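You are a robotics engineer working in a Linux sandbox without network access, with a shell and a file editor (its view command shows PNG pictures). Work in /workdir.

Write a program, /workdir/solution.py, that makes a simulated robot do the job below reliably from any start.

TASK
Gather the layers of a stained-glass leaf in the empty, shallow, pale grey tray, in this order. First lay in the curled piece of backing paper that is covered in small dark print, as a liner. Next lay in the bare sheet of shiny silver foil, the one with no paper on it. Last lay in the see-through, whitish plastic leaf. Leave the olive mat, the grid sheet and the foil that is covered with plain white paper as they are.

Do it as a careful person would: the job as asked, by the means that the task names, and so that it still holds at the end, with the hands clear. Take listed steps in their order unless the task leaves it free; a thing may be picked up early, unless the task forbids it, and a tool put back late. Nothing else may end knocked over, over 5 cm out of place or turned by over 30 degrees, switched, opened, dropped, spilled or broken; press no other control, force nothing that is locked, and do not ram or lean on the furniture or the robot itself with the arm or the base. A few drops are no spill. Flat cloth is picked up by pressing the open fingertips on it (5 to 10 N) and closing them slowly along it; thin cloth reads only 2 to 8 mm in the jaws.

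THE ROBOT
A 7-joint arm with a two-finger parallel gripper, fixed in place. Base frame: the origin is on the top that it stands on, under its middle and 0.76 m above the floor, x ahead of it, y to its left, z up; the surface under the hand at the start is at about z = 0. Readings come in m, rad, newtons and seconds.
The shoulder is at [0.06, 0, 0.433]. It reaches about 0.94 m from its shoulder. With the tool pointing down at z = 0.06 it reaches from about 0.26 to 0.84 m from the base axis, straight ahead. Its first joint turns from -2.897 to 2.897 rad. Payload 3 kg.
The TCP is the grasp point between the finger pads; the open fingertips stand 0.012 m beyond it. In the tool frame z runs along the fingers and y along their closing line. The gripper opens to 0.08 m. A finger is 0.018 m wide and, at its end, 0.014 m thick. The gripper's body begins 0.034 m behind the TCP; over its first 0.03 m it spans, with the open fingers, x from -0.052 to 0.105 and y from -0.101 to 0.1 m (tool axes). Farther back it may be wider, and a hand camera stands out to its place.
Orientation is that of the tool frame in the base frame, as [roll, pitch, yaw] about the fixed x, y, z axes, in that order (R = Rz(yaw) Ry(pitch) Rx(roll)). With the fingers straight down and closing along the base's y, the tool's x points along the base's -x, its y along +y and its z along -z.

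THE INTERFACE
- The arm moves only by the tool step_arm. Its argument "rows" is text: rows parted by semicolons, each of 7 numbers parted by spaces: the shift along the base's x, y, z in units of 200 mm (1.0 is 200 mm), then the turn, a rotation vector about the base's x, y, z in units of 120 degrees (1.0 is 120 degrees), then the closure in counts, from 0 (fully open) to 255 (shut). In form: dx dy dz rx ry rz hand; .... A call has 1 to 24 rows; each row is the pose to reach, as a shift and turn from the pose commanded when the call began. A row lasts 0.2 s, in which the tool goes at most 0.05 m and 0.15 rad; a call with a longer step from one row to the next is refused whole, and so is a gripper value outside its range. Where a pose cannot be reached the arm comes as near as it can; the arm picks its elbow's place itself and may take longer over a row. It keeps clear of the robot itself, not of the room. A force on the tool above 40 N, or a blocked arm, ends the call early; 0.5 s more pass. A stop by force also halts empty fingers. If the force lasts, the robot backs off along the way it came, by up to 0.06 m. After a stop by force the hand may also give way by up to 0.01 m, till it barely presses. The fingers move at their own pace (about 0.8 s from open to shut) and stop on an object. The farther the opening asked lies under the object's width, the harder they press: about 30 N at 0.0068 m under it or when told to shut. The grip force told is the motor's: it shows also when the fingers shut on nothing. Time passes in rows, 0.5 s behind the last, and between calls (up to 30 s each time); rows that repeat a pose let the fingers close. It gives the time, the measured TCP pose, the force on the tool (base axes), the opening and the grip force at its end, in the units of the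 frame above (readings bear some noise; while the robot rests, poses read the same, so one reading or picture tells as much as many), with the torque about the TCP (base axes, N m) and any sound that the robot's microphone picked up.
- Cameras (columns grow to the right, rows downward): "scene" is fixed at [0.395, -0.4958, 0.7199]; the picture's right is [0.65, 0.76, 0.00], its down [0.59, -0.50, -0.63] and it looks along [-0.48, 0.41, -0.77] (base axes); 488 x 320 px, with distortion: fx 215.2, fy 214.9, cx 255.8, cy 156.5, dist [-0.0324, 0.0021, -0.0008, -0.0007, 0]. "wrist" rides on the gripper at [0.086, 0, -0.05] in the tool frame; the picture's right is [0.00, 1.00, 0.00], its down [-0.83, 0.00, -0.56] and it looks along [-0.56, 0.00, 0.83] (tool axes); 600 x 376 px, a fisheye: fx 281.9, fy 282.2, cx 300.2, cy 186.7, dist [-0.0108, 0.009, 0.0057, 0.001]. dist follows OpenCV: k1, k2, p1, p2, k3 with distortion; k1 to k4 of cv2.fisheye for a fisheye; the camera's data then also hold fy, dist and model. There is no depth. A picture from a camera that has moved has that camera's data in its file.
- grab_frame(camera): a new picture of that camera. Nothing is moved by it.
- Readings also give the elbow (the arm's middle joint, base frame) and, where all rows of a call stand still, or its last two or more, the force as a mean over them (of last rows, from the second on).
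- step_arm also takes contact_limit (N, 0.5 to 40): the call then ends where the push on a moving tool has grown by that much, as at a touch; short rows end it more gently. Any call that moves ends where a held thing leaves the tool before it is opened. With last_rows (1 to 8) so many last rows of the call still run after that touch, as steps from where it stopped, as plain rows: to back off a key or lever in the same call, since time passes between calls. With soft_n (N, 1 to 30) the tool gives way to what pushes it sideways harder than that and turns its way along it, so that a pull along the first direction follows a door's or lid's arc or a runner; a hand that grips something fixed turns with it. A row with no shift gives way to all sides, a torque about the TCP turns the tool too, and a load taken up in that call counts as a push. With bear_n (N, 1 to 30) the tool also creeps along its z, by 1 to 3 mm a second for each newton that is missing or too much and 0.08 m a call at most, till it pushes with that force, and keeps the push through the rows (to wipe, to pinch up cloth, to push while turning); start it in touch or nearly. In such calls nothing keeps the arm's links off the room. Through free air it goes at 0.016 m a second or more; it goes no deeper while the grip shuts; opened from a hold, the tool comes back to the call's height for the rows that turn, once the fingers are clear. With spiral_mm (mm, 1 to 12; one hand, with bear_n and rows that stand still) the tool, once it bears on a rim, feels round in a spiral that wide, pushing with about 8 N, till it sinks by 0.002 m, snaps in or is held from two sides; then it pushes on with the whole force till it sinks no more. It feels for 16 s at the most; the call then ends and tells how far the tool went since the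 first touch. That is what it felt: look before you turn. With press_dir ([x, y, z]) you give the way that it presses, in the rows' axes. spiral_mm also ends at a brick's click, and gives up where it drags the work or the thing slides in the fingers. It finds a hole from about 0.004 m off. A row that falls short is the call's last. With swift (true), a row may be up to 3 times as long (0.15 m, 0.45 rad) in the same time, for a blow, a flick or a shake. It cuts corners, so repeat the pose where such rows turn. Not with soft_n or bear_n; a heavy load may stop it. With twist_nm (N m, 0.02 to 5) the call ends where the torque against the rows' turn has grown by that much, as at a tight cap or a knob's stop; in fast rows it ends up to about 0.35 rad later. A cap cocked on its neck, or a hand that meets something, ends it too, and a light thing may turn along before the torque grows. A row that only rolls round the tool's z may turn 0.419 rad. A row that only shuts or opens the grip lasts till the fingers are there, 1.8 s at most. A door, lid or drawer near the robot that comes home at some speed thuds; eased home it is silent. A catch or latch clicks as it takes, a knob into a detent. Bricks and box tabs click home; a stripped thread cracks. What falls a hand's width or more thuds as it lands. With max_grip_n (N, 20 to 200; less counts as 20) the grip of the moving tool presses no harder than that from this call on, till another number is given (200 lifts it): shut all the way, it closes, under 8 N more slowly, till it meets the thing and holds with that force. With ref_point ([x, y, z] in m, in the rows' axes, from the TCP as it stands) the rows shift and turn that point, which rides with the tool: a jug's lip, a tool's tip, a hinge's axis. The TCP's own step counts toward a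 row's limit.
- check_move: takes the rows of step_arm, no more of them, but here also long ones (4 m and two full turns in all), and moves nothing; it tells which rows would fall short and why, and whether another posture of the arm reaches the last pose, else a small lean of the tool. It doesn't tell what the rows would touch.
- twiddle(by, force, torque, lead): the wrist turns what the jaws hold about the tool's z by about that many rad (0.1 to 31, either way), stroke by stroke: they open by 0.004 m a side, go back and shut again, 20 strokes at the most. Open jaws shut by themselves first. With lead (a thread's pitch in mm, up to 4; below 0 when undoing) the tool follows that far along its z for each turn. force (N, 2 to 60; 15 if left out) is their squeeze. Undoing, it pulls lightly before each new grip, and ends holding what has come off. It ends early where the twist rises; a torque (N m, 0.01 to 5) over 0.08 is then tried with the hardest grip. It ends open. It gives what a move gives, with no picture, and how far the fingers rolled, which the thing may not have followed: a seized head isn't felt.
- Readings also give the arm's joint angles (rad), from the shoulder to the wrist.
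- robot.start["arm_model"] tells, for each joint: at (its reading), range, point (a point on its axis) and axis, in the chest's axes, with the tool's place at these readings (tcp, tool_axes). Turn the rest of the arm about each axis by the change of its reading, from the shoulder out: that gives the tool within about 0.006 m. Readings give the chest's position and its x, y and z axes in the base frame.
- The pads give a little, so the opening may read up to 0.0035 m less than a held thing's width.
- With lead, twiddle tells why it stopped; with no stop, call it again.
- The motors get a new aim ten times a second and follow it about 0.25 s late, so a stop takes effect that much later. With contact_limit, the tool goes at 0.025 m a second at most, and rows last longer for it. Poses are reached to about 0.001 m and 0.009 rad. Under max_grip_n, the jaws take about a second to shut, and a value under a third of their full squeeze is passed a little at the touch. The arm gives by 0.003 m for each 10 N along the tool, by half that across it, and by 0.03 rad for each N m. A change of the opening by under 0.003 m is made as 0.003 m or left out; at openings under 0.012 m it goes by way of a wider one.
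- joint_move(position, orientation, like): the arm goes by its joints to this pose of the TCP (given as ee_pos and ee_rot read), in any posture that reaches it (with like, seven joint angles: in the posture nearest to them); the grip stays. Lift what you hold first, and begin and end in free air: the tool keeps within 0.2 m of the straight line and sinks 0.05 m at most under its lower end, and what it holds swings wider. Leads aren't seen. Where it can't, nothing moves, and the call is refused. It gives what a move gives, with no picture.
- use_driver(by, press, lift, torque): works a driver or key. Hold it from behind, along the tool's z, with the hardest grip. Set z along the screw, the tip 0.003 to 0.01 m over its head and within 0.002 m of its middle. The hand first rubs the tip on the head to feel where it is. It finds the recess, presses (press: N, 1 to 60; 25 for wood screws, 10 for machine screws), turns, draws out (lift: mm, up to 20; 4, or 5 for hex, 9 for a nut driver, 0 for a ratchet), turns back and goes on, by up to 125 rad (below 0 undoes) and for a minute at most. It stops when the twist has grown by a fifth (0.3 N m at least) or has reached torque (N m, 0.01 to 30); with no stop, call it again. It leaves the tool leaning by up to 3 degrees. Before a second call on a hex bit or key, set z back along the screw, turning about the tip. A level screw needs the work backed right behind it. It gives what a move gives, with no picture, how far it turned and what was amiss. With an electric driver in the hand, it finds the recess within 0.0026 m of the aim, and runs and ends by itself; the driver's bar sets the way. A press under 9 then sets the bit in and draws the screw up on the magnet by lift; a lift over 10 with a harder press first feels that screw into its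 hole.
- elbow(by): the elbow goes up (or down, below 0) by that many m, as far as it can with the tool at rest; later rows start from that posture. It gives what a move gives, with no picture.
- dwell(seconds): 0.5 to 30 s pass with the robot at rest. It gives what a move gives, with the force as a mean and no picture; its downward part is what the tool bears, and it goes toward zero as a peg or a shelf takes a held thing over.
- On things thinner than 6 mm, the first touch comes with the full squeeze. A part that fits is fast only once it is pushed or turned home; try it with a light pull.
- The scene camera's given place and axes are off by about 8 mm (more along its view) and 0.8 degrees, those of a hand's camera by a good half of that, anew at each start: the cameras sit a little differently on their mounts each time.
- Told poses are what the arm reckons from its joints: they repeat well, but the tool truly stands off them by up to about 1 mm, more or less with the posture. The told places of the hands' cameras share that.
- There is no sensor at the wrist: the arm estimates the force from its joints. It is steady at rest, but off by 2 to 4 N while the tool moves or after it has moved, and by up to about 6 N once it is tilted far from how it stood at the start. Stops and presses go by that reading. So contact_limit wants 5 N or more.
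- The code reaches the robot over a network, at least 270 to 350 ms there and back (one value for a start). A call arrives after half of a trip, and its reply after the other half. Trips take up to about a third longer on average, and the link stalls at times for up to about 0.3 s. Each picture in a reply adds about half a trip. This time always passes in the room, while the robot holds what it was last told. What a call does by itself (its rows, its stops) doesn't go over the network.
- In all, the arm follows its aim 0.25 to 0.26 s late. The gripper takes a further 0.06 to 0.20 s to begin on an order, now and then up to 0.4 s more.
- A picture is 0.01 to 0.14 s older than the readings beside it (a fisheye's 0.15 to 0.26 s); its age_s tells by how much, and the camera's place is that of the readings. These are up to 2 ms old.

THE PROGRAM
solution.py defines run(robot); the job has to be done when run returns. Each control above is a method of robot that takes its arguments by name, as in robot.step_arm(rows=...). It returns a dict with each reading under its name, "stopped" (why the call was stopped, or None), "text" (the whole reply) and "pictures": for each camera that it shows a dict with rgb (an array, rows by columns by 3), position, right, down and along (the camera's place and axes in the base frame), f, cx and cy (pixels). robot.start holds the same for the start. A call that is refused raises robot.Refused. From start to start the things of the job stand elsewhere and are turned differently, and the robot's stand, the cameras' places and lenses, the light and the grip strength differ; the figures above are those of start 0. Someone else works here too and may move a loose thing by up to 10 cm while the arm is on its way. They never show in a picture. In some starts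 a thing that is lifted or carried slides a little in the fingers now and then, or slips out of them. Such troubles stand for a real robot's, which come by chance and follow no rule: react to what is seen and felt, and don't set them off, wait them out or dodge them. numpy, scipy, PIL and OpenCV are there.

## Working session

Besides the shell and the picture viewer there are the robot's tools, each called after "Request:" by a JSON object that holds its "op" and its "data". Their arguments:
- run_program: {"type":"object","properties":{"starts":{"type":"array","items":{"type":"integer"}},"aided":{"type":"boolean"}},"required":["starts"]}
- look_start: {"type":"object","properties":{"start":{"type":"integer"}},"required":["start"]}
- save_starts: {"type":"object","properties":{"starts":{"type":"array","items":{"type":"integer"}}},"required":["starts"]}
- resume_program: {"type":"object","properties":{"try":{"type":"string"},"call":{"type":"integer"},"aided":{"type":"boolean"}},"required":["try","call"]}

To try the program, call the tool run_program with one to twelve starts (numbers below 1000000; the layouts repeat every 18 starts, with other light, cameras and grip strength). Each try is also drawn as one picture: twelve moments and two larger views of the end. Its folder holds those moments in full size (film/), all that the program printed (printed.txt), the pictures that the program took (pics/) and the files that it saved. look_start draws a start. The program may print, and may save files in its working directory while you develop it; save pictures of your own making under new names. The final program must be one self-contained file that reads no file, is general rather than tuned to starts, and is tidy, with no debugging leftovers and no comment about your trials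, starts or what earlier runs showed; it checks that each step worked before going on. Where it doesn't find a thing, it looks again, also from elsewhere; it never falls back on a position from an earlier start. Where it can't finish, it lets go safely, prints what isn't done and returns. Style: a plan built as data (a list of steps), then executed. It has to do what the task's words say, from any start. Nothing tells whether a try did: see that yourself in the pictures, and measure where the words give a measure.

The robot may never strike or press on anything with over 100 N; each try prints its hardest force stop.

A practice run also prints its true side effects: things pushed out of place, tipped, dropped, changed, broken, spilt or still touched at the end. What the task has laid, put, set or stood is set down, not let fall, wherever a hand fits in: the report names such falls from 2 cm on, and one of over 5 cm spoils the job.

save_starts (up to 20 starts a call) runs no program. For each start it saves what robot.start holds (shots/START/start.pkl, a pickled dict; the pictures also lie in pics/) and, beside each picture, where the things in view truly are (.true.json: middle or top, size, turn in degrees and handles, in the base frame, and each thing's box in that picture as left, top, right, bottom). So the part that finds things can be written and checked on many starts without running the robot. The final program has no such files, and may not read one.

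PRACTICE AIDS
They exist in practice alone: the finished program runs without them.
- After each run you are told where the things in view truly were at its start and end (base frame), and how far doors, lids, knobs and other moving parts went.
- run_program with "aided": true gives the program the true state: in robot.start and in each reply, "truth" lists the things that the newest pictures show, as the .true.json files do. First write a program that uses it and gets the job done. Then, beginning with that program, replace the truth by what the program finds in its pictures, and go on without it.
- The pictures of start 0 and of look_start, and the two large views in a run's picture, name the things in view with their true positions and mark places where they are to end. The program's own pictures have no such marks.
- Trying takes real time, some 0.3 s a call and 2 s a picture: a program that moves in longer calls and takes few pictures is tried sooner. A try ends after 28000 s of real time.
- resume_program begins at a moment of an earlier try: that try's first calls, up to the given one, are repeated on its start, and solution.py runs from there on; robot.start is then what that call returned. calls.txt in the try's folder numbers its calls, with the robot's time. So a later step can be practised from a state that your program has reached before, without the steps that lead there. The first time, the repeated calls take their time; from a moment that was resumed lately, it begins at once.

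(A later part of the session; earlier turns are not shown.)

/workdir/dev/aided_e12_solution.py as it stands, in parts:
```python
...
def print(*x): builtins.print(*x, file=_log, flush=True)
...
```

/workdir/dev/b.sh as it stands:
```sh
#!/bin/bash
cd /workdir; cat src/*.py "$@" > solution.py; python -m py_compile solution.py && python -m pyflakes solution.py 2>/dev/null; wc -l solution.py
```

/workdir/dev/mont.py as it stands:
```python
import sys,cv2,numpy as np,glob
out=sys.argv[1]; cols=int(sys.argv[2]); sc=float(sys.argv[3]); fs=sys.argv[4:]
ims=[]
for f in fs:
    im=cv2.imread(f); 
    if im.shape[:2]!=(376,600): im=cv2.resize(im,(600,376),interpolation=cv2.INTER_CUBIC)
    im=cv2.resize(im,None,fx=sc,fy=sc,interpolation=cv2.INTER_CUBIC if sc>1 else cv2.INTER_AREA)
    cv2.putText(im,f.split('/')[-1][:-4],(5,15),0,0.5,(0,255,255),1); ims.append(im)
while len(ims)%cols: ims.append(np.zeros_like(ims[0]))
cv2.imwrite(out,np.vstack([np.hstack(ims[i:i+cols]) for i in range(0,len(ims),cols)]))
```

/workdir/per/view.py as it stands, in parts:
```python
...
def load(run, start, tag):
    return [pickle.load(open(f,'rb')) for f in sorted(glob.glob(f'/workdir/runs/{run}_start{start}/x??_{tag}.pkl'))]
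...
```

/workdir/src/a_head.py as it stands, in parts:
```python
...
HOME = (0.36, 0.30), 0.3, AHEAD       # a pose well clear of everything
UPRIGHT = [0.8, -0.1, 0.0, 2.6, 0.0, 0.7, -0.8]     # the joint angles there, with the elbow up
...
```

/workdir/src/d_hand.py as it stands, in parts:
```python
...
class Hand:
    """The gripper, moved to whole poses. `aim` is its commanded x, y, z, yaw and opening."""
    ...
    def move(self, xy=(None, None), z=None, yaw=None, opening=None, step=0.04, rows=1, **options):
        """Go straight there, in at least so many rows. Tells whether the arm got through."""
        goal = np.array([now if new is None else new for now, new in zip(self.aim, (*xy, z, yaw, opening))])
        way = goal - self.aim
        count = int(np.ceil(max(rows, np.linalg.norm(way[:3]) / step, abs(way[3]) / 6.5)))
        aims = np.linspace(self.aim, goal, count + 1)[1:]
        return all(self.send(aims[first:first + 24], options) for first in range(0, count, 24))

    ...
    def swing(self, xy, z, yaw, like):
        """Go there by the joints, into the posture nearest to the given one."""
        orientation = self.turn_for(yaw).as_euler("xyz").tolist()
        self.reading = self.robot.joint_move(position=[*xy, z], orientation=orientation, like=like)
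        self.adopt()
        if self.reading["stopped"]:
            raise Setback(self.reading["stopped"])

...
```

```bash
cd /workdir; r=runs/033_start237; python dev/mont.py /tmp/m.png 3 0.9 $r/x23*.png $r/x24*.png $r/x27*.png $r/x28*.png $r/x29*.png $r/x33*.png; for s in 215 212 214 202; do echo $s; sed -n '/== find the plastic leaf/,/== carry the leaf/p' runs/033_start$s/log.txt | grep -v "pic x\|find_leaf" | cut -c1-200 | sed 's/stopped in row/row/; s/the force on the tool passed its limit at 40 N (the readings are from after the stop); the c//'; done
```

```text
215
== find the plastic leaf
== draw the leaf clear of the tray
== pick up the leaf
  #89 t178 p[139.2,352.9,60.9] y105 r+0.6 F[0.4,0.5,-0.6] w58.1 g0.1   aceta c[135,352,0] top0 o1.0 [[101,343,0],[145,317,0],[164,360,0],[127,386,0]]
  #90 t181 p[140.2,352.7,15.4] y105 r+0.5 F[-0.3,-0.4,-0.7] w58.1 g0.1 contact_limit   aceta c[135,352,0] top0 o1.0 [[101,343,0],[145,317,0],[164,360,0],[127,386,0]]
  #92 t183 p[140.1,353.1,13.2] y105 r+0.5 F[-0.6,-0.8,0.1] w58.1 g0.0   aceta c[135,352,0] top0 o1.0 [[101,343,0],[145,317,0],[164,360,0],[127,386,0]]
  #93 t184 p[140.1,352.9,13.6] y105 r+0.7 F[1.2,2.0,1.4] w58.1 g0.0   aceta c[134,351,0] top0 o1.0 [[101,342,0],[145,317,0],[163,360,0],[126,385,0]]
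  #94 t187 p[151.5,356.0,13.2] y105 r+1.0 F[0.1,-0.3,-0.4] w28.2 g0.1   aceta c[134,352,0] top0 o1.0 [[101,343,0],[145,318,0],[163,361,0],[125,386,0]]
  #95 t189 p[151.0,356.1,29.0] y105 r+1.0 F[0.7,-0.3,-2.2] w28.2 g0.0   aceta c[134,352,0] top0 o1.0 [[101,343,0],[145,318,0],[163,361,0],[125,386,0]]
  #96 t190 p[151.5,356.1,65.0] y105 r-0.1 F[0.0,0.6,-1.6] w28.2 g0.0   aceta c[134,352,0] top0 o1.0 [[101,343,0],[145,318,0],[163,361,0],[125,386,0]]
  #97 t191 p[151.7,356.4,65.1] y105 r-0.1 F[-0.1,0.5,-1.7] w28.2 g0.1   aceta c[134,352,0] top0 o1.0 [[101,343,0],[145,318,0],[163,361,0],[125,386,0]]
!! SETBACK Setback('it did not come along')
  #99 t193 p[151.7,356.3,65.1] y105 r-0.1 F[0.0,0.5,-1.6] w28.2 g0.2   aceta c[134,352,0] top0 o1.0 [[101,343,0],[145,318,0],[163,361,0],[125,386,0]]
  #100 t194 p[151.7,356.4,65.1] y105 r-0.1 F[-0.1,0.5,-1.5] w28.2 g0.2   aceta c[134,352,0] top0 o1.0 [[101,343,0],[145,318,0],[163,361,0],[125,386,0]]
  #102 t195 p[151.4,356.1,70.4] y105 r-0.1 F[-0.1,-0.1,-2.4] w28.2 g0.0   aceta c[134,352,0] top0 o1.0 [[101,343,0],[145,318,0],[163,361,0],[125,386,0]]
== find the plastic leaf
== draw the leaf clear of the tray
== pick up the leaf
  #110 t204 p[140.7,351.0,59.7] y90 r+0.1 F[0.6,0.4,-0.5] w57.8 g0.1   aceta c[134,352,0] top0 o1.0 [[101,343,0],[145,318,0],[163,361,0],[125,386,0]]
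  #111 t207 p[140.1,351.5,15.0] y90 r+0.1 F[1.5,-0.9,-2.2] w57.8 g0.1 contact_limit   aceta c[134,352,0] top0 o1.0 [[101,343,0],[145,318,0],[163,361,0],[125,386,0]]
  #113 t209 p[140.1,351.8,13.2] y90 r+0.2 F[1.3,-3.3,14.3] w57.8 g0.1   aceta c[134,352,0] top0 o1.0 [[101,343,0],[145,318,0],[163,361,0],[125,386,0]]
  #114 t210 p[140.6,351.0,13.4] y90 r+0.6 F[0.3,-0.3,-0.1] w57.8 g0.0  STOP row 1:  aceta c[131,3
  #115 t212 p[141.2,352.0,13.2] y90 r+0.8 F[0.6,0.5,-0.6] w57.8 g0.0  STOP row 2:  aceta c[131,35
  #116 t213 p[141.8,352.9,13.8] y90 r+0.7 F[1.8,0.0,0.5] w57.8 g0.0  STOP row 2:  aceta c[129,351
  #117 t214 p[142.4,352.9,12.7] y90 r+0.8 F[-0.5,-2.0,13.4] w57.8 g0.2   aceta c[129,351,0] top0 o1.0 [[96,340,0],[141,317,0],[157,360,0],[119,384,0]]
  #118 t215 p[142.4,352.9,12.7] y90 r+0.8 F[0.5,-1.5,12.2] w57.8 g0.0   aceta c[129,351,0] top0 o1.0 [[96,340,0],[141,317,0],[157,360,0],[119,384,0]]
  #119 t218 p[152.8,352.0,14.2] y90 r+1.0 F[-0.8,-0.7,1.0] w26.9 g1.1  STOP row 5: the held thing left the tool; the commanded pose is now the measured one aceta c[149,351,8] top21 o0.91 [[
  #120 t220 p[153.2,353.1,14.5] y90 r+0.9 F[-0.1,0.1,0.6] w26.9 g1.5  STOP row 2:  aceta c[149,35
  #121 t221 p[153.3,353.5,13.0] y90 r+0.6 F[-0.9,-6.0,27.4] w26.9 g2.0   aceta c[149,353,7] top22 o0.91 [[122,338,0],[157,325,22],[166,362,1],[139,385,0]]
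  #122 t222 p[153.4,354.3,13.0] y90 r+0.8 F[0.7,-0.5,6.1] w26.9 g1.4   aceta c[149,354,7] top22 o0.91 [[122,339,0],[157,325,22],[166,363,1],[139,385,1]]
  #123 t224 p[152.5,353.2,13.4] y90 r+0.8 F[1.3,1.5,6.5] w26.9 g0.9   aceta c[148,353,7] top22 o0.9 [[121,338,0],[156,324,22],[165,361,1],[138,384,1]]
  #124 t226 p[152.6,352.0,28.7] y90 r+0.7 F[-0.7,-0.1,-1.4] w26.7 g0.6   aceta c[146,351,19] top34 o0.87 [[125,335,1],[157,320,33],[165,360,18],[137,382,10]]
  #125 t227 p[152.2,351.8,64.3] y90 r+0.2 F[1.1,0.1,-2.3] w26.7 g0.4   aceta c[147,350,54] top70 o0.76 [[130,334,33],[155,320,70],[165,360,54],[139,381,43]]
  #126 t228 p[152.2,352.0,64.1] y90 r+0.2 F[0.8,0.1,-2.2] w26.7 g0.5   aceta c[147,350,54] top69 o0.76 [[130,334,33],[155,320,69],[165,360,54],[139,382,43]]
== carry the leaf to the tray
212
== find the plastic leaf
== draw the leaf clear of the tray
== pick up the leaf
  #86 t169 p[139.6,352.8,60.3] y105 r+0.4 F[0.6,-2.4,0.8] w58.1 g0.1   aceta c[135,352,0] top0 o1.0 [[101,343,0],[145,317,0],[164,360,0],[127,386,0]]
  #87 t172 p[139.8,352.3,14.8] y105 r+0.4 F[0.0,2.3,0.0] w58.1 g0.2 contact_limit   aceta c[135,352,0] top0 o1.0 [[101,343,0],[145,317,0],[164,360,0],[127,386,0]]
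  #89 t174 p[139.5,352.5,13.5] y105 r+0.7 F[-1.5,-1.5,0.3] w58.1 g0.0   aceta c[135,352,0] top0 o1.0 [[101,343,0],[145,317,0],[164,360,0],[126,386,0]]
  #90 t175 p[139.7,353.0,13.0] y105 r+0.7 F[-0.5,-0.7,1.3] w58.1 g0.0  STOP row 1:  aceta c[134,3
  #91 t177 p[139.3,353.4,13.2] y105 r+0.8 F[0.2,0.2,-0.5] w58.1 g0.0  STOP row 2:  aceta c[133,35
  #92 t178 p[139.7,353.6,13.4] y105 r+0.7 F[0.0,0.1,0.7] w58.1 g0.1   aceta c[133,351,0] top0 o1.0 [[100,341,0],[144,316,0],[162,360,0],[124,384,0]]
  #93 t180 p[151.7,356.1,13.1] y105 r+0.6 F[-0.2,0.5,0.9] w28.1 g0.3   aceta c[135,351,0] top0 o1.0 [[102,342,0],[145,317,0],[165,359,0],[127,385,0]]
  #94 t182 p[151.8,356.4,29.8] y105 r+0.6 F[-1.5,1.9,0.0] w27.7 g0.1   aceta c[135,351,0] top0 o1.0 [[102,342,0],[145,316,0],[165,359,0],[127,385,0]]
  #95 t184 p[151.5,355.7,64.6] y105 r-0.0 F[1.1,-0.8,-0.5] w27.7 g0.1   aceta c[135,351,0] top0 o1.0 [[102,342,0],[145,316,0],[165,359,0],[127,385,0]]
  #96 t185 p[151.7,356.0,64.6] y105 r-0.0 F[0.2,-0.6,-1.3] w27.7 g0.1   aceta c[135,351,0] top0 o1.0 [[102,342,0],[145,316,0],[165,359,0],[127,385,0]]
!! SETBACK Setback('it did not come along')
  #98 t186 p[151.7,356.0,64.6] y105 r-0.0 F[0.3,-0.5,-1.2] w27.7 g0.1   aceta c[135,351,0] top0 o1.0 [[102,342,0],[145,316,0],[165,359,0],[127,385,0]]
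  #99 t188 p[151.7,356.0,64.6] y105 r-0.0 F[0.2,-0.4,-1.4] w27.7 g0.0   aceta c[135,351,0] top0 o1.0 [[102,342,0],[145,316,0],[165,359,0],[127,385,0]]
  #101 t189 p[151.5,355.9,69.3] y105 r-0.0 F[1.5,-0.4,-1.0] w27.7 g0.1   aceta c[135,351,0] top0 o1.0 [[102,342,0],[145,316,0],[165,359,0],[127,385,0]]
== find the plastic leaf
== draw the leaf clear of the tray
== pick up the leaf
  #109 t199 p[139.6,351.6,59.0] y105 r+0.5 F[0.4,-0.9,-1.1] w58.1 g0.0   aceta c[135,351,0] top0 o1.0 [[102,342,0],[145,316,0],[165,359,0],[127,385,0]]
  #110 t202 p[139.9,351.7,14.4] y105 r+0.5 F[0.4,-0.4,0.3] w58.1 g0.1 contact_limit   aceta c[135,351,0] top0 o1.0 [[102,342,0],[145,316,0],[165,359,0],[127,385,0]]
  #112 t204 p[139.8,352.1,13.6] y105 r+0.8 F[0.6,1.2,1.9] w58.1 g0.1   aceta c[135,351,0] top0 o1.0 [[102,342,0],[145,316,0],[164,359,0],[127,385,0]]
  #113 t205 p[139.8,352.3,13.0] y105 r+0.8 F[1.6,0.1,1.3] w58.1 g0.2   aceta c[135,351,0] top0 o1.0 [[101,342,0],[145,316,0],[164,359,0],[126,384,0]]
  #114 t206 p[139.8,352.3,12.9] y105 r+0.8 F[1.3,-1.1,6.3] w58.1 g0.0   aceta c[135,351,0] top0 o1.0 [[101,342,0],[145,316,0],[164,359,0],[126,384,0]]
  #115 t208 p[151.1,355.3,13.1] y105 r+0.9 F[-1.8,-0.3,6.1] w26.1 g4.1   aceta c[153,355,10] top22 o0.81 [[126,349,0],[165,324,13],[162,359,3],[150,388,12]]
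  #116 t210 p[151.2,355.5,28.1] y105 r+0.6 F[-1.1,-1.6,0.1] w26.1 g0.0   aceta c[150,355,24] top36 o0.71 [[134,350,1],[160,321,29],[163,360,18],[141,387,30]]
  #117 t211 p[151.4,354.9,64.9] y105 r+0.3 F[-0.4,0.1,-1.6] w26.1 g1.0   aceta c[150,354,61] top73 o0.73 [[134,350,38],[160,321,66],[163,359,55],[141,387,67]]
  #118 t212 p[151.4,355.2,64.8] y105 r+0.3 F[-0.5,0.1,-1.5] w26.1 g0.4   aceta c[150,355,61] top72 o0.72 [[134,350,37],[160,321,66],[163,360,55],[141,387,66]]
== carry the leaf to the tray
214
== find the plastic leaf
== draw the leaf clear of the tray
== pick up the leaf
  #105 t200 p[90.6,350.2,59.8] y90 r+0.9 F[0.0,0.0,2.1] w57.7 g0.0   aceta c[85,352,0] top0 o1.0 [[51,343,0],[95,317,0],[114,360,0],[77,386,0]]
  #106 t202 p[90.6,350.5,15.0] y90 r+0.9 F[0.5,0.9,1.1] w57.7 g0.1 contact_limit   aceta c[85,352,0] top0 o1.0 [[51,343,0],[95,317,0],[114,360,0],[77,386,0]]
  #108 t204 p[90.6,350.5,12.9] y90 r+0.8 F[0.8,-1.0,4.5] w57.4 g0.0   aceta c[85,352,0] top0 o1.0 [[51,344,0],[95,317,0],[114,360,0],[77,386,0]]
  #109 t205 p[90.6,350.5,12.8] y90 r+0.8 F[0.9,-2.3,9.5] w57.7 g0.1   aceta c[85,352,0] top0 o1.0 [[51,344,0],[95,317,0],[114,360,0],[77,386,0]]
  #110 t207 p[104.0,352.0,14.1] y90 r+1.0 F[-0.5,-0.7,2.9] w26.1 g1.5  STOP row 5:  aceta c[103,3
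  #111 t209 p[104.0,352.3,14.1] y90 r+0.6 F[-0.5,-1.1,5.2] w26.1 g1.3   aceta c[103,354,10] top21 o0.78 [[79,345,0],[105,322,18],[116,362,4],[102,387,7]]
  #112 t211 p[104.1,351.9,13.8] y90 r+0.7 F[1.8,0.4,3.0] w26.1 g1.6   aceta c[103,354,10] top21 o0.79 [[79,345,0],[105,322,18],[116,361,3],[102,387,6]]
  #113 t213 p[102.9,351.9,29.4] y90 r+0.6 F[0.8,-0.8,1.0] w25.8 g0.1   aceta c[99,353,23] top34 o0.74 [[81,342,2],[104,320,32],[115,361,19],[93,386,20]]
  #114 t214 p[103.3,351.3,64.8] y90 r+0.2 F[-0.5,-0.1,0.1] w25.8 g0.3   aceta c[99,352,58] top69 o0.76 [[81,341,36],[104,319,67],[115,361,55],[93,385,54]]
  #115 t215 p[103.2,351.3,64.6] y90 r+0.1 F[-0.5,-0.7,0.5] w25.8 g0.4   aceta c[99,352,58] top69 o0.75 [[81,341,36],[104,319,67],[115,361,54],[93,385,54]]
== carry the leaf to the tray
202
== find the plastic leaf
== draw the leaf clear of the tray
== pick up the leaf
  #102 t189 p[90.2,399.1,60.0] y90 r+0.4 F[-1.3,-0.9,1.0] w58.0 g0.0   aceta c[85,402,0] top0 o1.0 [[51,393,0],[95,367,0],[114,410,0],[77,436,0]]
  #103 t191 p[90.4,399.8,15.2] y90 r+0.4 F[-0.2,0.6,1.6] w58.0 g0.0 contact_limit   aceta c[85,402,0] top0 o1.0 [[51,393,0],[95,367,0],[114,410,0],[77,436,0]]
  #105 t194 p[90.6,400.1,12.9] y90 r+0.7 F[0.0,-3.3,16.2] w58.0 g0.6   aceta c[85,402,0] top0 o1.0 [[51,394,0],[95,368,0],[114,410,0],[77,436,0]]
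  #106 t195 p[90.4,399.9,12.9] y90 r+0.8 F[-2.9,-4.3,17.3] w58.0 g0.0   aceta c[85,402,0] top0 o1.0 [[51,394,0],[95,368,0],[114,410,0],[77,436,0]]
  #107 t197 p[101.7,401.4,14.0] y91 r+0.9 F[-0.5,0.5,4.9] w27.0 g1.4  STOP row 5: the held thing left the tool; the commanded pose is now the measured one aceta c[102,404,12] top23 o0.75 [[
  #108 t198 p[102.0,401.4,13.3] y91 r+0.6 F[0.1,0.8,10.4] w27.2 g1.2   aceta c[102,404,10] top21 o0.78 [[79,395,0],[104,372,18],[115,412,3],[100,437,8]]
  #109 t200 p[102.4,402.8,13.7] y91 r+0.9 F[-1.9,-0.1,4.6] w27.2 g1.5  STOP row 1:  aceta c[102,4
  #110 t201 p[102.5,402.8,13.1] y91 r+0.6 F[-0.5,-5.2,26.8] w27.2 g1.8   aceta c[103,406,9] top21 o0.77 [[79,396,0],[103,374,17],[115,414,3],[101,439,6]]
  #111 t202 p[102.8,403.5,13.4] y91 r+0.8 F[-1.6,-0.2,5.3] w27.0 g1.8   aceta c[103,406,11] top22 o0.75 [[79,397,0],[105,374,18],[116,414,4],[100,440,9]]
  #112 t204 p[102.4,400.5,13.6] y91 r+0.8 F[-2.2,0.5,6.0] w27.2 g1.5   aceta c[103,404,11] top22 o0.77 [[79,394,0],[105,371,18],[116,411,4],[100,437,9]]
  #113 t207 p[102.3,400.5,30.1] y91 r+0.7 F[-0.1,0.4,-0.1] w26.7 g0.2   aceta c[98,402,23] top34 o0.76 [[80,391,2],[105,369,32],[115,411,20],[91,435,20]]
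  #114 t208 p[103.0,400.2,65.3] y91 r-0.1 F[-0.7,0.2,-0.2] w26.7 g0.3   aceta c[99,402,58] top69 o0.78 [[81,390,36],[105,369,67],[116,411,56],[92,435,54]]
  #115 t209 p[103.0,400.2,65.1] y91 r-0.1 F[-0.9,0.2,-0.1] w26.7 g0.2   aceta c[99,402,58] top69 o0.78 [[81,390,36],[105,369,67],[116,411,55],[92,435,53]]
== carry the leaf to the tray
```

View /tmp/m.png

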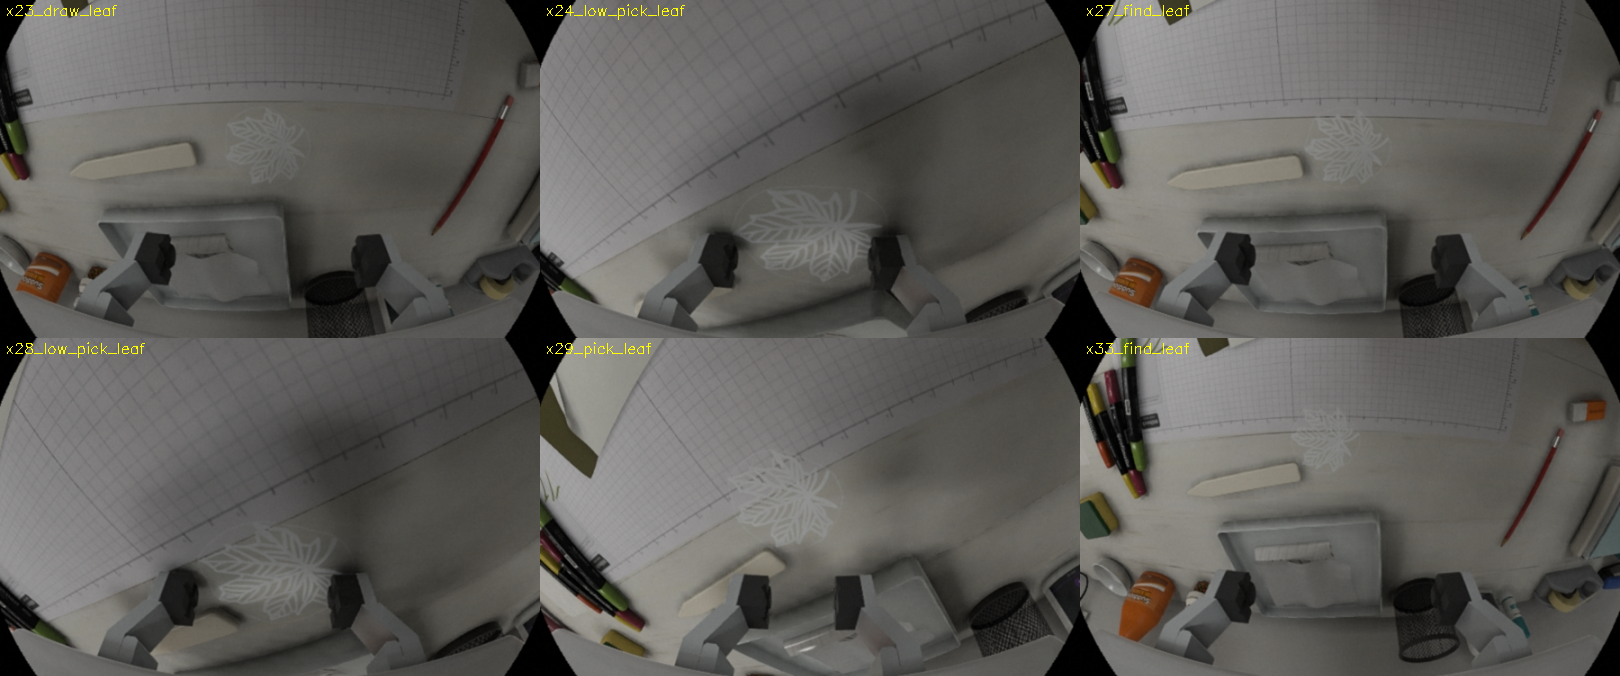

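```bash
cd /workdir; cat > dev/probe4.py <<'E'
def run(robot):
    h=Hand(robot); s=robot.start
    print(s['ee_pos'], s['joint angles'], s['elbow'])
    def sw(*a):
        try:
            h.swing(*a); r=h.reading; print('ok',a, r['clock'], r['joint angles']); return True
        except robot.Refused as e: print('refused',a,str(e)[:400])
    sw(*HOME,UPRIGHT) or sw((0.2,0.42),0.27,90,UPRIGHT) or sw(h.aim[:2],0.35,90,UPRIGHT)
    for i in range(2):
        r=h.reading=robot.elbow(by=0.4); print('elbow', r['stopped'], r['clock'], r['ee_pos'], r['joint angles'], r['elbow'])
    print(h.move(*HOME), h.reading['joint angles'])
E
dev/b.sh dev/probe4.py
```

```text
969 solution.py
```

Request:
{"op": "resume_program", "data": {"try": "033_start228", "call": 2}}

```text
start 228: the program ran to its end; ended at 7 s after 6 calls; force stops 0; side effects: none; picture: runs/034_start228/film.png
truly, at the start (base frame, m): printed backing paper middle [0.298, 0.165, 0.004], its own corners [[0.289, 0.118, 0.01], [0.357, 0.119, 0.001], [0.356, 0.213, 0.0], [0.287, 0.212, 0.01]], 77% lying open; marker tray middle [0.236, 0.533, 0.011], turned -91.0 degrees; flat foil piece middle [0.58, 0.1, 0.0], its own corners [[0.514, 0.045, 0.0], [0.653, 0.055, 0.0], [0.646, 0.155, 0.0], [0.507, 0.145, 0.0]], 100% lying open; uncolored acetate leaf middle [0.135, 0.402, 0.0], its own corners [[0.101, 0.393, 0.0], [0.145, 0.367, 0.0], [0.164, 0.41, 0.0], [0.127, 0.436, 0.0]], 100% lying open; eraser middle [-0.12, 0.285, 0.006], turned 15.0 degrees; pencil middle [-0.07, 0.4, 0.004], turned 80.0 degrees; embossing folder cover middle [-0.3, 0.422, 0.049], turned to -0.0 degrees (shut 0.0, open 99.0); press bed middle [-0.3, 0.425, 0.04], slid to 0.0 (shut 0.0, open 0.23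); cream card middle [-0.105, 0.14, 0.0], its own corners [[-0.05, 0.068, 0.0], [-0.055, 0.216, 0.0], [-0.16, 0.212, 0.0], [-0.155, 0.064, 0.0]], 100% lying open; glue bottle middle [-0.05, 0.6, 0.088], turned 0.0 degrees; brown kraft card middle [-0.235, 0.135, 0.0], its own corners [[-0.186, 0.058, 0.0], [-0.179, 0.206, 0.0], [-0.284, 0.212, 0.0], [-0.291, 0.064, 0.0]], 100% lying open; press crank middle [-0.415, 0.299, 0.103], turned to 0.0 degrees (shut 0.0, open 360.0); glue stick middle [-0.12, 0.61, 0.049], turned 0.0 degrees; pen pot middle [0.05, 0.585, 0.049], turned 0.0 degrees; tape dispenser middle [-0.27, 0.595, 0.036], turned 0.0 degrees; crinkled foil piece middle [0.186, 0.184, 0.002], its own corners [[0.131, 0.123, 0.0], [0.243, 0.15, 0.004], [0.239, 0.244, 0.004], [0.115, 0.216, 0.001]], 100% lying open
truly, at the end (base frame, m): printed backing paper middle [0.298, 0.165, 0.004], its own corners [[0.289, 0.118, 0.01], [0.357, 0.119, 0.001], [0.356, 0.213, 0.0], [0.287, 0.212, 0.01]], 77% lying open; marker tray middle [0.236, 0.533, 0.011], turned -91.0 degrees; flat foil piece middle [0.58, 0.1, 0.0], its own corners [[0.514, 0.045, 0.0], [0.653, 0.055, 0.0], [0.646, 0.155, 0.0], [0.507, 0.145, 0.0]], 100% lying open; uncolored acetate leaf middle [0.135, 0.402, 0.0], its own corners [[0.101, 0.393, 0.0], [0.145, 0.367, 0.0], [0.164, 0.41, 0.0], [0.127, 0.436, 0.0]], 100% lying open; pencil middle [-0.07, 0.4, 0.004], turned 80.0 degrees; eraser middle [-0.12, 0.285, 0.006], turned 15.0 degrees; cream card middle [-0.105, 0.14, 0.0], its own corners [[-0.05, 0.068, 0.0], [-0.055, 0.216, 0.0], [-0.16, 0.212, 0.0], [-0.155, 0.064, 0.0]], 100% lying open; glue bottle middle [-0.05, 0.6, 0.088], turned 0.0 degrees; pen pot middle [0.05, 0.585,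 0.049], turned 0.0 degrees; white backing paper middle [0.191, 0.195, 0.003], its own corners [[0.13, 0.134, 0.001], [0.221, 0.18, 0.018], [0.257, 0.255, 0.007], [0.11, 0.222, 0.001]], 95% lying open; crinkled foil piece middle [0.186, 0.184, 0.002], its own corners [[0.131, 0.123, 0.0], [0.243, 0.15, 0.004], [0.239, 0.244, 0.004], [0.115, 0.216, 0.001]], 100% lying open; grid paper sheet middle [0.198, 0.2, 0.0], its own corners [[-0.018, 0.06, 0.0], [0.414, 0.06, 0.0], [0.414, 0.34, 0.0], [-0.018, 0.34, 0.0]], 100% lying open; embossing folder cover middle [-0.3, 0.422, 0.049], turned to -0.0 degrees (shut 0.0, open 99.0); press bed middle [-0.3, 0.425, 0.04], slid to 0.0 (shut 0.0, open 0.23); glue stick middle [-0.12, 0.61, 0.049], turned 0.0 degrees; bone folder middle [0.263, 0.39, 0.003], turned 8.0 degrees
truly, parts that move: embossing folder cover turns from 0 (shut) to 99 (open) degrees: -0 at the start, -0 to -0 on the way, -0 at the end; press bed slides from 0 (shut) to 230 (open) mm: 0 at the start, 0 to 0 on the way, 0 at the end; press crank turns from 0 (shut) to 360 (open) degrees: 0 at the start, 0 to 0 on the way, 0 at the end
[-0.0184, 0.3179, 0.2788] [0.618, -1.299, 1.354, 2.815, 1.278, 1.382, 0.681] [-0.2311, -0.108, 0.5351]
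refused ((0.36, 0.3), 0.3, 90.0, [0.8, -0.1, 0.0, 2.6, 0.0, 0.7, -0.8]) it found no way there; nothing moved
refused ((0.2, 0.42), 0.27, 90, [0.8, -0.1, 0.0, 2.6, 0.0, 0.7, -0.8]) it found no way there; nothing moved
refused (array([-0.0184,  0.3179]), 0.35, 90, [0.8, -0.1, 0.0, 2.6, 0.0, 0.7, -0.8]) it found no way there; nothing moved
elbow None 5.2 [-0.0189, 0.3184, 0.2791] [0.618, -1.297, 1.354, 2.813, 1.278, 1.381, 0.681] [-0.2309, -0.1079, 0.536]
elbow None 6.3 [-0.0189, 0.3184, 0.2791] [0.618, -1.297, 1.354, 2.813, 1.278, 1.381, 0.681] [-0.2309, -0.1079, 0.536]
False [0.618, -1.297, 1.354, 2.813, 1.278, 1.381, 0.681]
```

Request:
{"op": "resume_program", "data": {"try": "033_start228", "call": 1}}

```text
start 228: the program ran to its end; ended at 3 s after 5 calls; force stops 0; side effects: none; picture: runs/035_start228/film.png
truly, at the start (base frame, m): printed backing paper middle [0.298, 0.165, 0.004], its own corners [[0.289, 0.118, 0.01], [0.357, 0.119, 0.001], [0.356, 0.213, 0.0], [0.287, 0.212, 0.01]], 77% lying open; marker tray middle [0.236, 0.533, 0.011], turned -91.0 degrees; flat foil piece middle [0.58, 0.1, 0.0], its own corners [[0.514, 0.045, 0.0], [0.653, 0.055, 0.0], [0.646, 0.155, 0.0], [0.507, 0.145, 0.0]], 100% lying open; uncolored acetate leaf middle [0.135, 0.402, 0.0], its own corners [[0.101, 0.393, 0.0], [0.145, 0.367, 0.0], [0.164, 0.41, 0.0], [0.127, 0.436, 0.0]], 100% lying open; eraser middle [-0.12, 0.285, 0.006], turned 15.0 degrees; pencil middle [-0.07, 0.4, 0.004], turned 80.0 degrees; embossing folder cover middle [-0.3, 0.422, 0.049], turned to -0.0 degrees (shut 0.0, open 99.0); press bed middle [-0.3, 0.425, 0.04], slid to 0.0 (shut 0.0, open 0.23); cream card middle [-0.105, 0.14, 0.0], its own corners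 [[-0.05, 0.068, 0.0], [-0.055, 0.216, 0.0], [-0.16, 0.212, 0.0], [-0.155, 0.064, 0.0]], 100% lying open; glue bottle middle [-0.05, 0.6, 0.088], turned 0.0 degrees; brown kraft card middle [-0.235, 0.135, 0.0], its own corners [[-0.186, 0.058, 0.0], [-0.179, 0.206, 0.0], [-0.284, 0.212, 0.0], [-0.291, 0.064, 0.0]], 100% lying open; press crank middle [-0.415, 0.299, 0.103], turned to 0.0 degrees (shut 0.0, open 360.0); glue stick middle [-0.12, 0.61, 0.049], turned 0.0 degrees; pen pot middle [0.05, 0.585, 0.049], turned 0.0 degrees; tape dispenser middle [-0.27, 0.595, 0.036], turned 0.0 degrees; crinkled foil piece middle [0.186, 0.184, 0.002], its own corners [[0.131, 0.123, 0.0], [0.243, 0.15, 0.004], [0.239, 0.244, 0.004], [0.115, 0.216, 0.001]], 100% lying open
truly, at the end (base frame, m): printed backing paper middle [0.298, 0.165, 0.004], its own corners [[0.289, 0.118, 0.01], [0.357, 0.119, 0.001], [0.356, 0.213, 0.0], [0.287, 0.212, 0.01]], 77% lying open; marker tray middle [0.236, 0.533, 0.011], turned -91.0 degrees; flat foil piece middle [0.58, 0.1, 0.0], its own corners [[0.514, 0.045, 0.0], [0.653, 0.055, 0.0], [0.646, 0.155, 0.0], [0.507, 0.145, 0.0]], 100% lying open; uncolored acetate leaf middle [0.135, 0.402, 0.0], its own corners [[0.101, 0.393, 0.0], [0.145, 0.367, 0.0], [0.164, 0.41, 0.0], [0.127, 0.436, 0.0]], 100% lying open; eraser middle [-0.12, 0.285, 0.006], turned 15.0 degrees; pencil middle [-0.07, 0.4, 0.004], turned 80.0 degrees; embossing folder cover middle [-0.3, 0.422, 0.049], turned to -0.0 degrees (shut 0.0, open 99.0); press bed middle [-0.3, 0.425, 0.04], slid to 0.0 (shut 0.0, open 0.23); cream card middle [-0.105, 0.14, 0.0], its own corners [[-0.05, 0.068, 0.0], [-0.055, 0.216, 0.0], [-0.16, 0.212, 0.0], [-0.155, 0.064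, 0.0]], 100% lying open; glue bottle middle [-0.05, 0.6, 0.088], turned 0.0 degrees; brown kraft card middle [-0.235, 0.135, 0.0], its own corners [[-0.186, 0.058, 0.0], [-0.179, 0.206, 0.0], [-0.284, 0.212, 0.0], [-0.291, 0.064, 0.0]], 100% lying open; press crank middle [-0.415, 0.299, 0.103], turned to 0.0 degrees (shut 0.0, open 360.0); glue stick middle [-0.12, 0.61, 0.049], turned 0.0 degrees; pen pot middle [0.05, 0.585, 0.049], turned 0.0 degrees; tape dispenser middle [-0.27, 0.595, 0.036], turned 0.0 degrees; crinkled foil piece middle [0.186, 0.184, 0.002], its own corners [[0.131, 0.123, 0.0], [0.243, 0.15, 0.004], [0.239, 0.244, 0.004], [0.115, 0.216, 0.001]], 100% lying open
truly, parts that move: embossing folder cover turns from 0 (shut) to 99 (open) degrees: -0 at the start, -0 to -0 on the way, -0 at the end; press bed slides from 0 (shut) to 230 (open) mm: 0 at the start, 0 to 0 on the way, 0 at the end; press crank turns from 0 (shut) to 360 (open) degrees: 0 at the start, 0 to 0 on the way, 0 at the end
[-0.0949, 0.3219, 0.2749] [0.841, -0.836, 1.319, 2.761, 1.042, 0.983, 1.288] [-0.147, -0.111, 0.66]
would fall short: row 1 (row 1: the arm would meet the robot's body; short by 0.373 m and 1.274 rad; another posture of the arm reaches the last pose)
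refused ((0.36, 0.3), 0.3, 90.0, [0.8, -0.1, 0.0, 2.6, 0.0, 0.7, -0.8]) it found no way there; nothing moved
elbow None 3.0 [-0.0949, 0.3219, 0.2749] [0.841, -0.836, 1.319, 2.761, 1.042, 0.983, 1.288] [-0.147, -0.111, 0.66]
refused ((0.36, 0.3), 0.3, 90.0, [0.8, -0.1, 0.0, 2.6, 0.0, 0.7, -0.8]) it found no way there; nothing moved
```

```bash
cd /workdir; python - <<'E'
import pickle,numpy as np
for s in (228,229,231,235,237,233,215,214,212,202,200,213):
    d=pickle.load(open(f'/workdir/shots/{s}/start.pkl','rb')); print(s,d['ee_pos'],np.round(d['joint angles'],2),d['elbow'],np.round(d['pictures']['scene']['position'],2))
E
python - <<'E'
import cv2,glob
f=sorted(glob.glob('/workdir/runs/033_start228/film/*')); print(f)
E
python dev/mont.py /tmp/m.png 3 0.9 shots/228/pics/000_scene.png $(ls runs/033_start228/film/* | sed -n '1p;6p') shots/229/pics/000_scene.png shots/235/pics/000_scene.png shots/237/pics/000_scene.png
```

```text
228 [-0.0949, 0.3219, 0.2749] [ 0.84 -0.84  1.32  2.76  1.04  0.98  1.29] [-0.147, -0.111, 0.66] [ 0.4  -0.49  0.72]
229 [-0.0497, 0.4078, 0.3029] [ 0.97 -0.25  0.89  2.62  0.31  0.7   1.61] [-0.0089, 0.0129, 0.752] [ 0.4  -0.49  0.72]
231 [-0.0637, 0.4057, 0.2925] [ 1.07 -0.19  0.82  2.63  0.24  0.66  1.69] [0.0038, 0.0239, 0.7539] [ 0.4  -0.49  0.72]
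235 [-0.1831, 0.429, 0.2581] [ 0.65  0.93  1.46  2.33 -1.13  1.08 -3.46] [0.215, 0.2221, 0.6152] [ 0.22 -0.64  0.72]
237 [-0.1618, 0.3645, 0.2836] [ 0.44  1.02  1.67  2.53 -1.16  1.18 -3.37] [0.2653, 0.187, 0.606] [ 0.22 -0.64  0.72]
233 [0.5043, 0.2437, 0.264] [ 0.5   0.14  0.    2.37 -0.    0.62  0.5 ] [0.1712, 0.0611, 0.7338] [ 0.22 -0.49  0.72]
215 [-0.1522, 0.5085, 0.2149] [ 2.29  0.37 -0.32  2.22  0.21  0.58  1.82] [-0.045, 0.1582, 0.6991] [ 0.4  -0.49  0.72]
214 [-0.1655, 0.511, 0.2687] [ 2.29  0.27 -0.3   2.18  0.12  0.7   1.9 ] [-0.0269, 0.1371, 0.716] [ 0.4  -0.49  0.72]
212 [0.1472, 0.4234, 0.1988] [ 1.35  0.15  0.02  2.62 -0.01  0.37  1.37] [0.0869, 0.1251, 0.734] [ 0.41 -0.49  0.56]
202 [0.2671, 0.4176, 0.2795] [ 1.11  0.01  0.    2.5  -0.    0.63  1.11] [0.0981, 0.077, 0.7479] [ 0.4  -0.49  0.72]
200 [0.3769, 0.2521, 0.2144] [ 0.66  0.04  0.01  2.71 -0.    0.39  0.67] [0.1351, 0.0591, 0.7452] [ 0.4  -0.49  0.56]
213 [0.312, 0.355, 0.2035] [ 0.97  0.14 -0.02  2.62  0.01  0.39  0.95] [0.1321, 0.1031, 0.7349] [ 0.22 -0.49  0.57]
['/workdir/runs/033_start228/film/00_0s.png', '/workdir/runs/033_start228/film/01_5s.png', '/workdir/runs/033_start228/film/02_5s.png', '/workdir/runs/033_start228/film/03_11s.png', '/workdir/runs/033_start228/film/04_11s.png', '/workdir/runs/033_start228/film/05_16s.png', '/workdir/runs/033_start228/film/06_16s.png', '/workdir/runs/033_start228/film/07_22s.png', '/workdir/runs/033_start228/film/08_22s.png', '/workdir/runs/033_start228/film/09_28s.png', '/workdir/runs/033_start228/film/10_28s.png', '/workdir/runs/033_start228/film/11_28s.png']
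```

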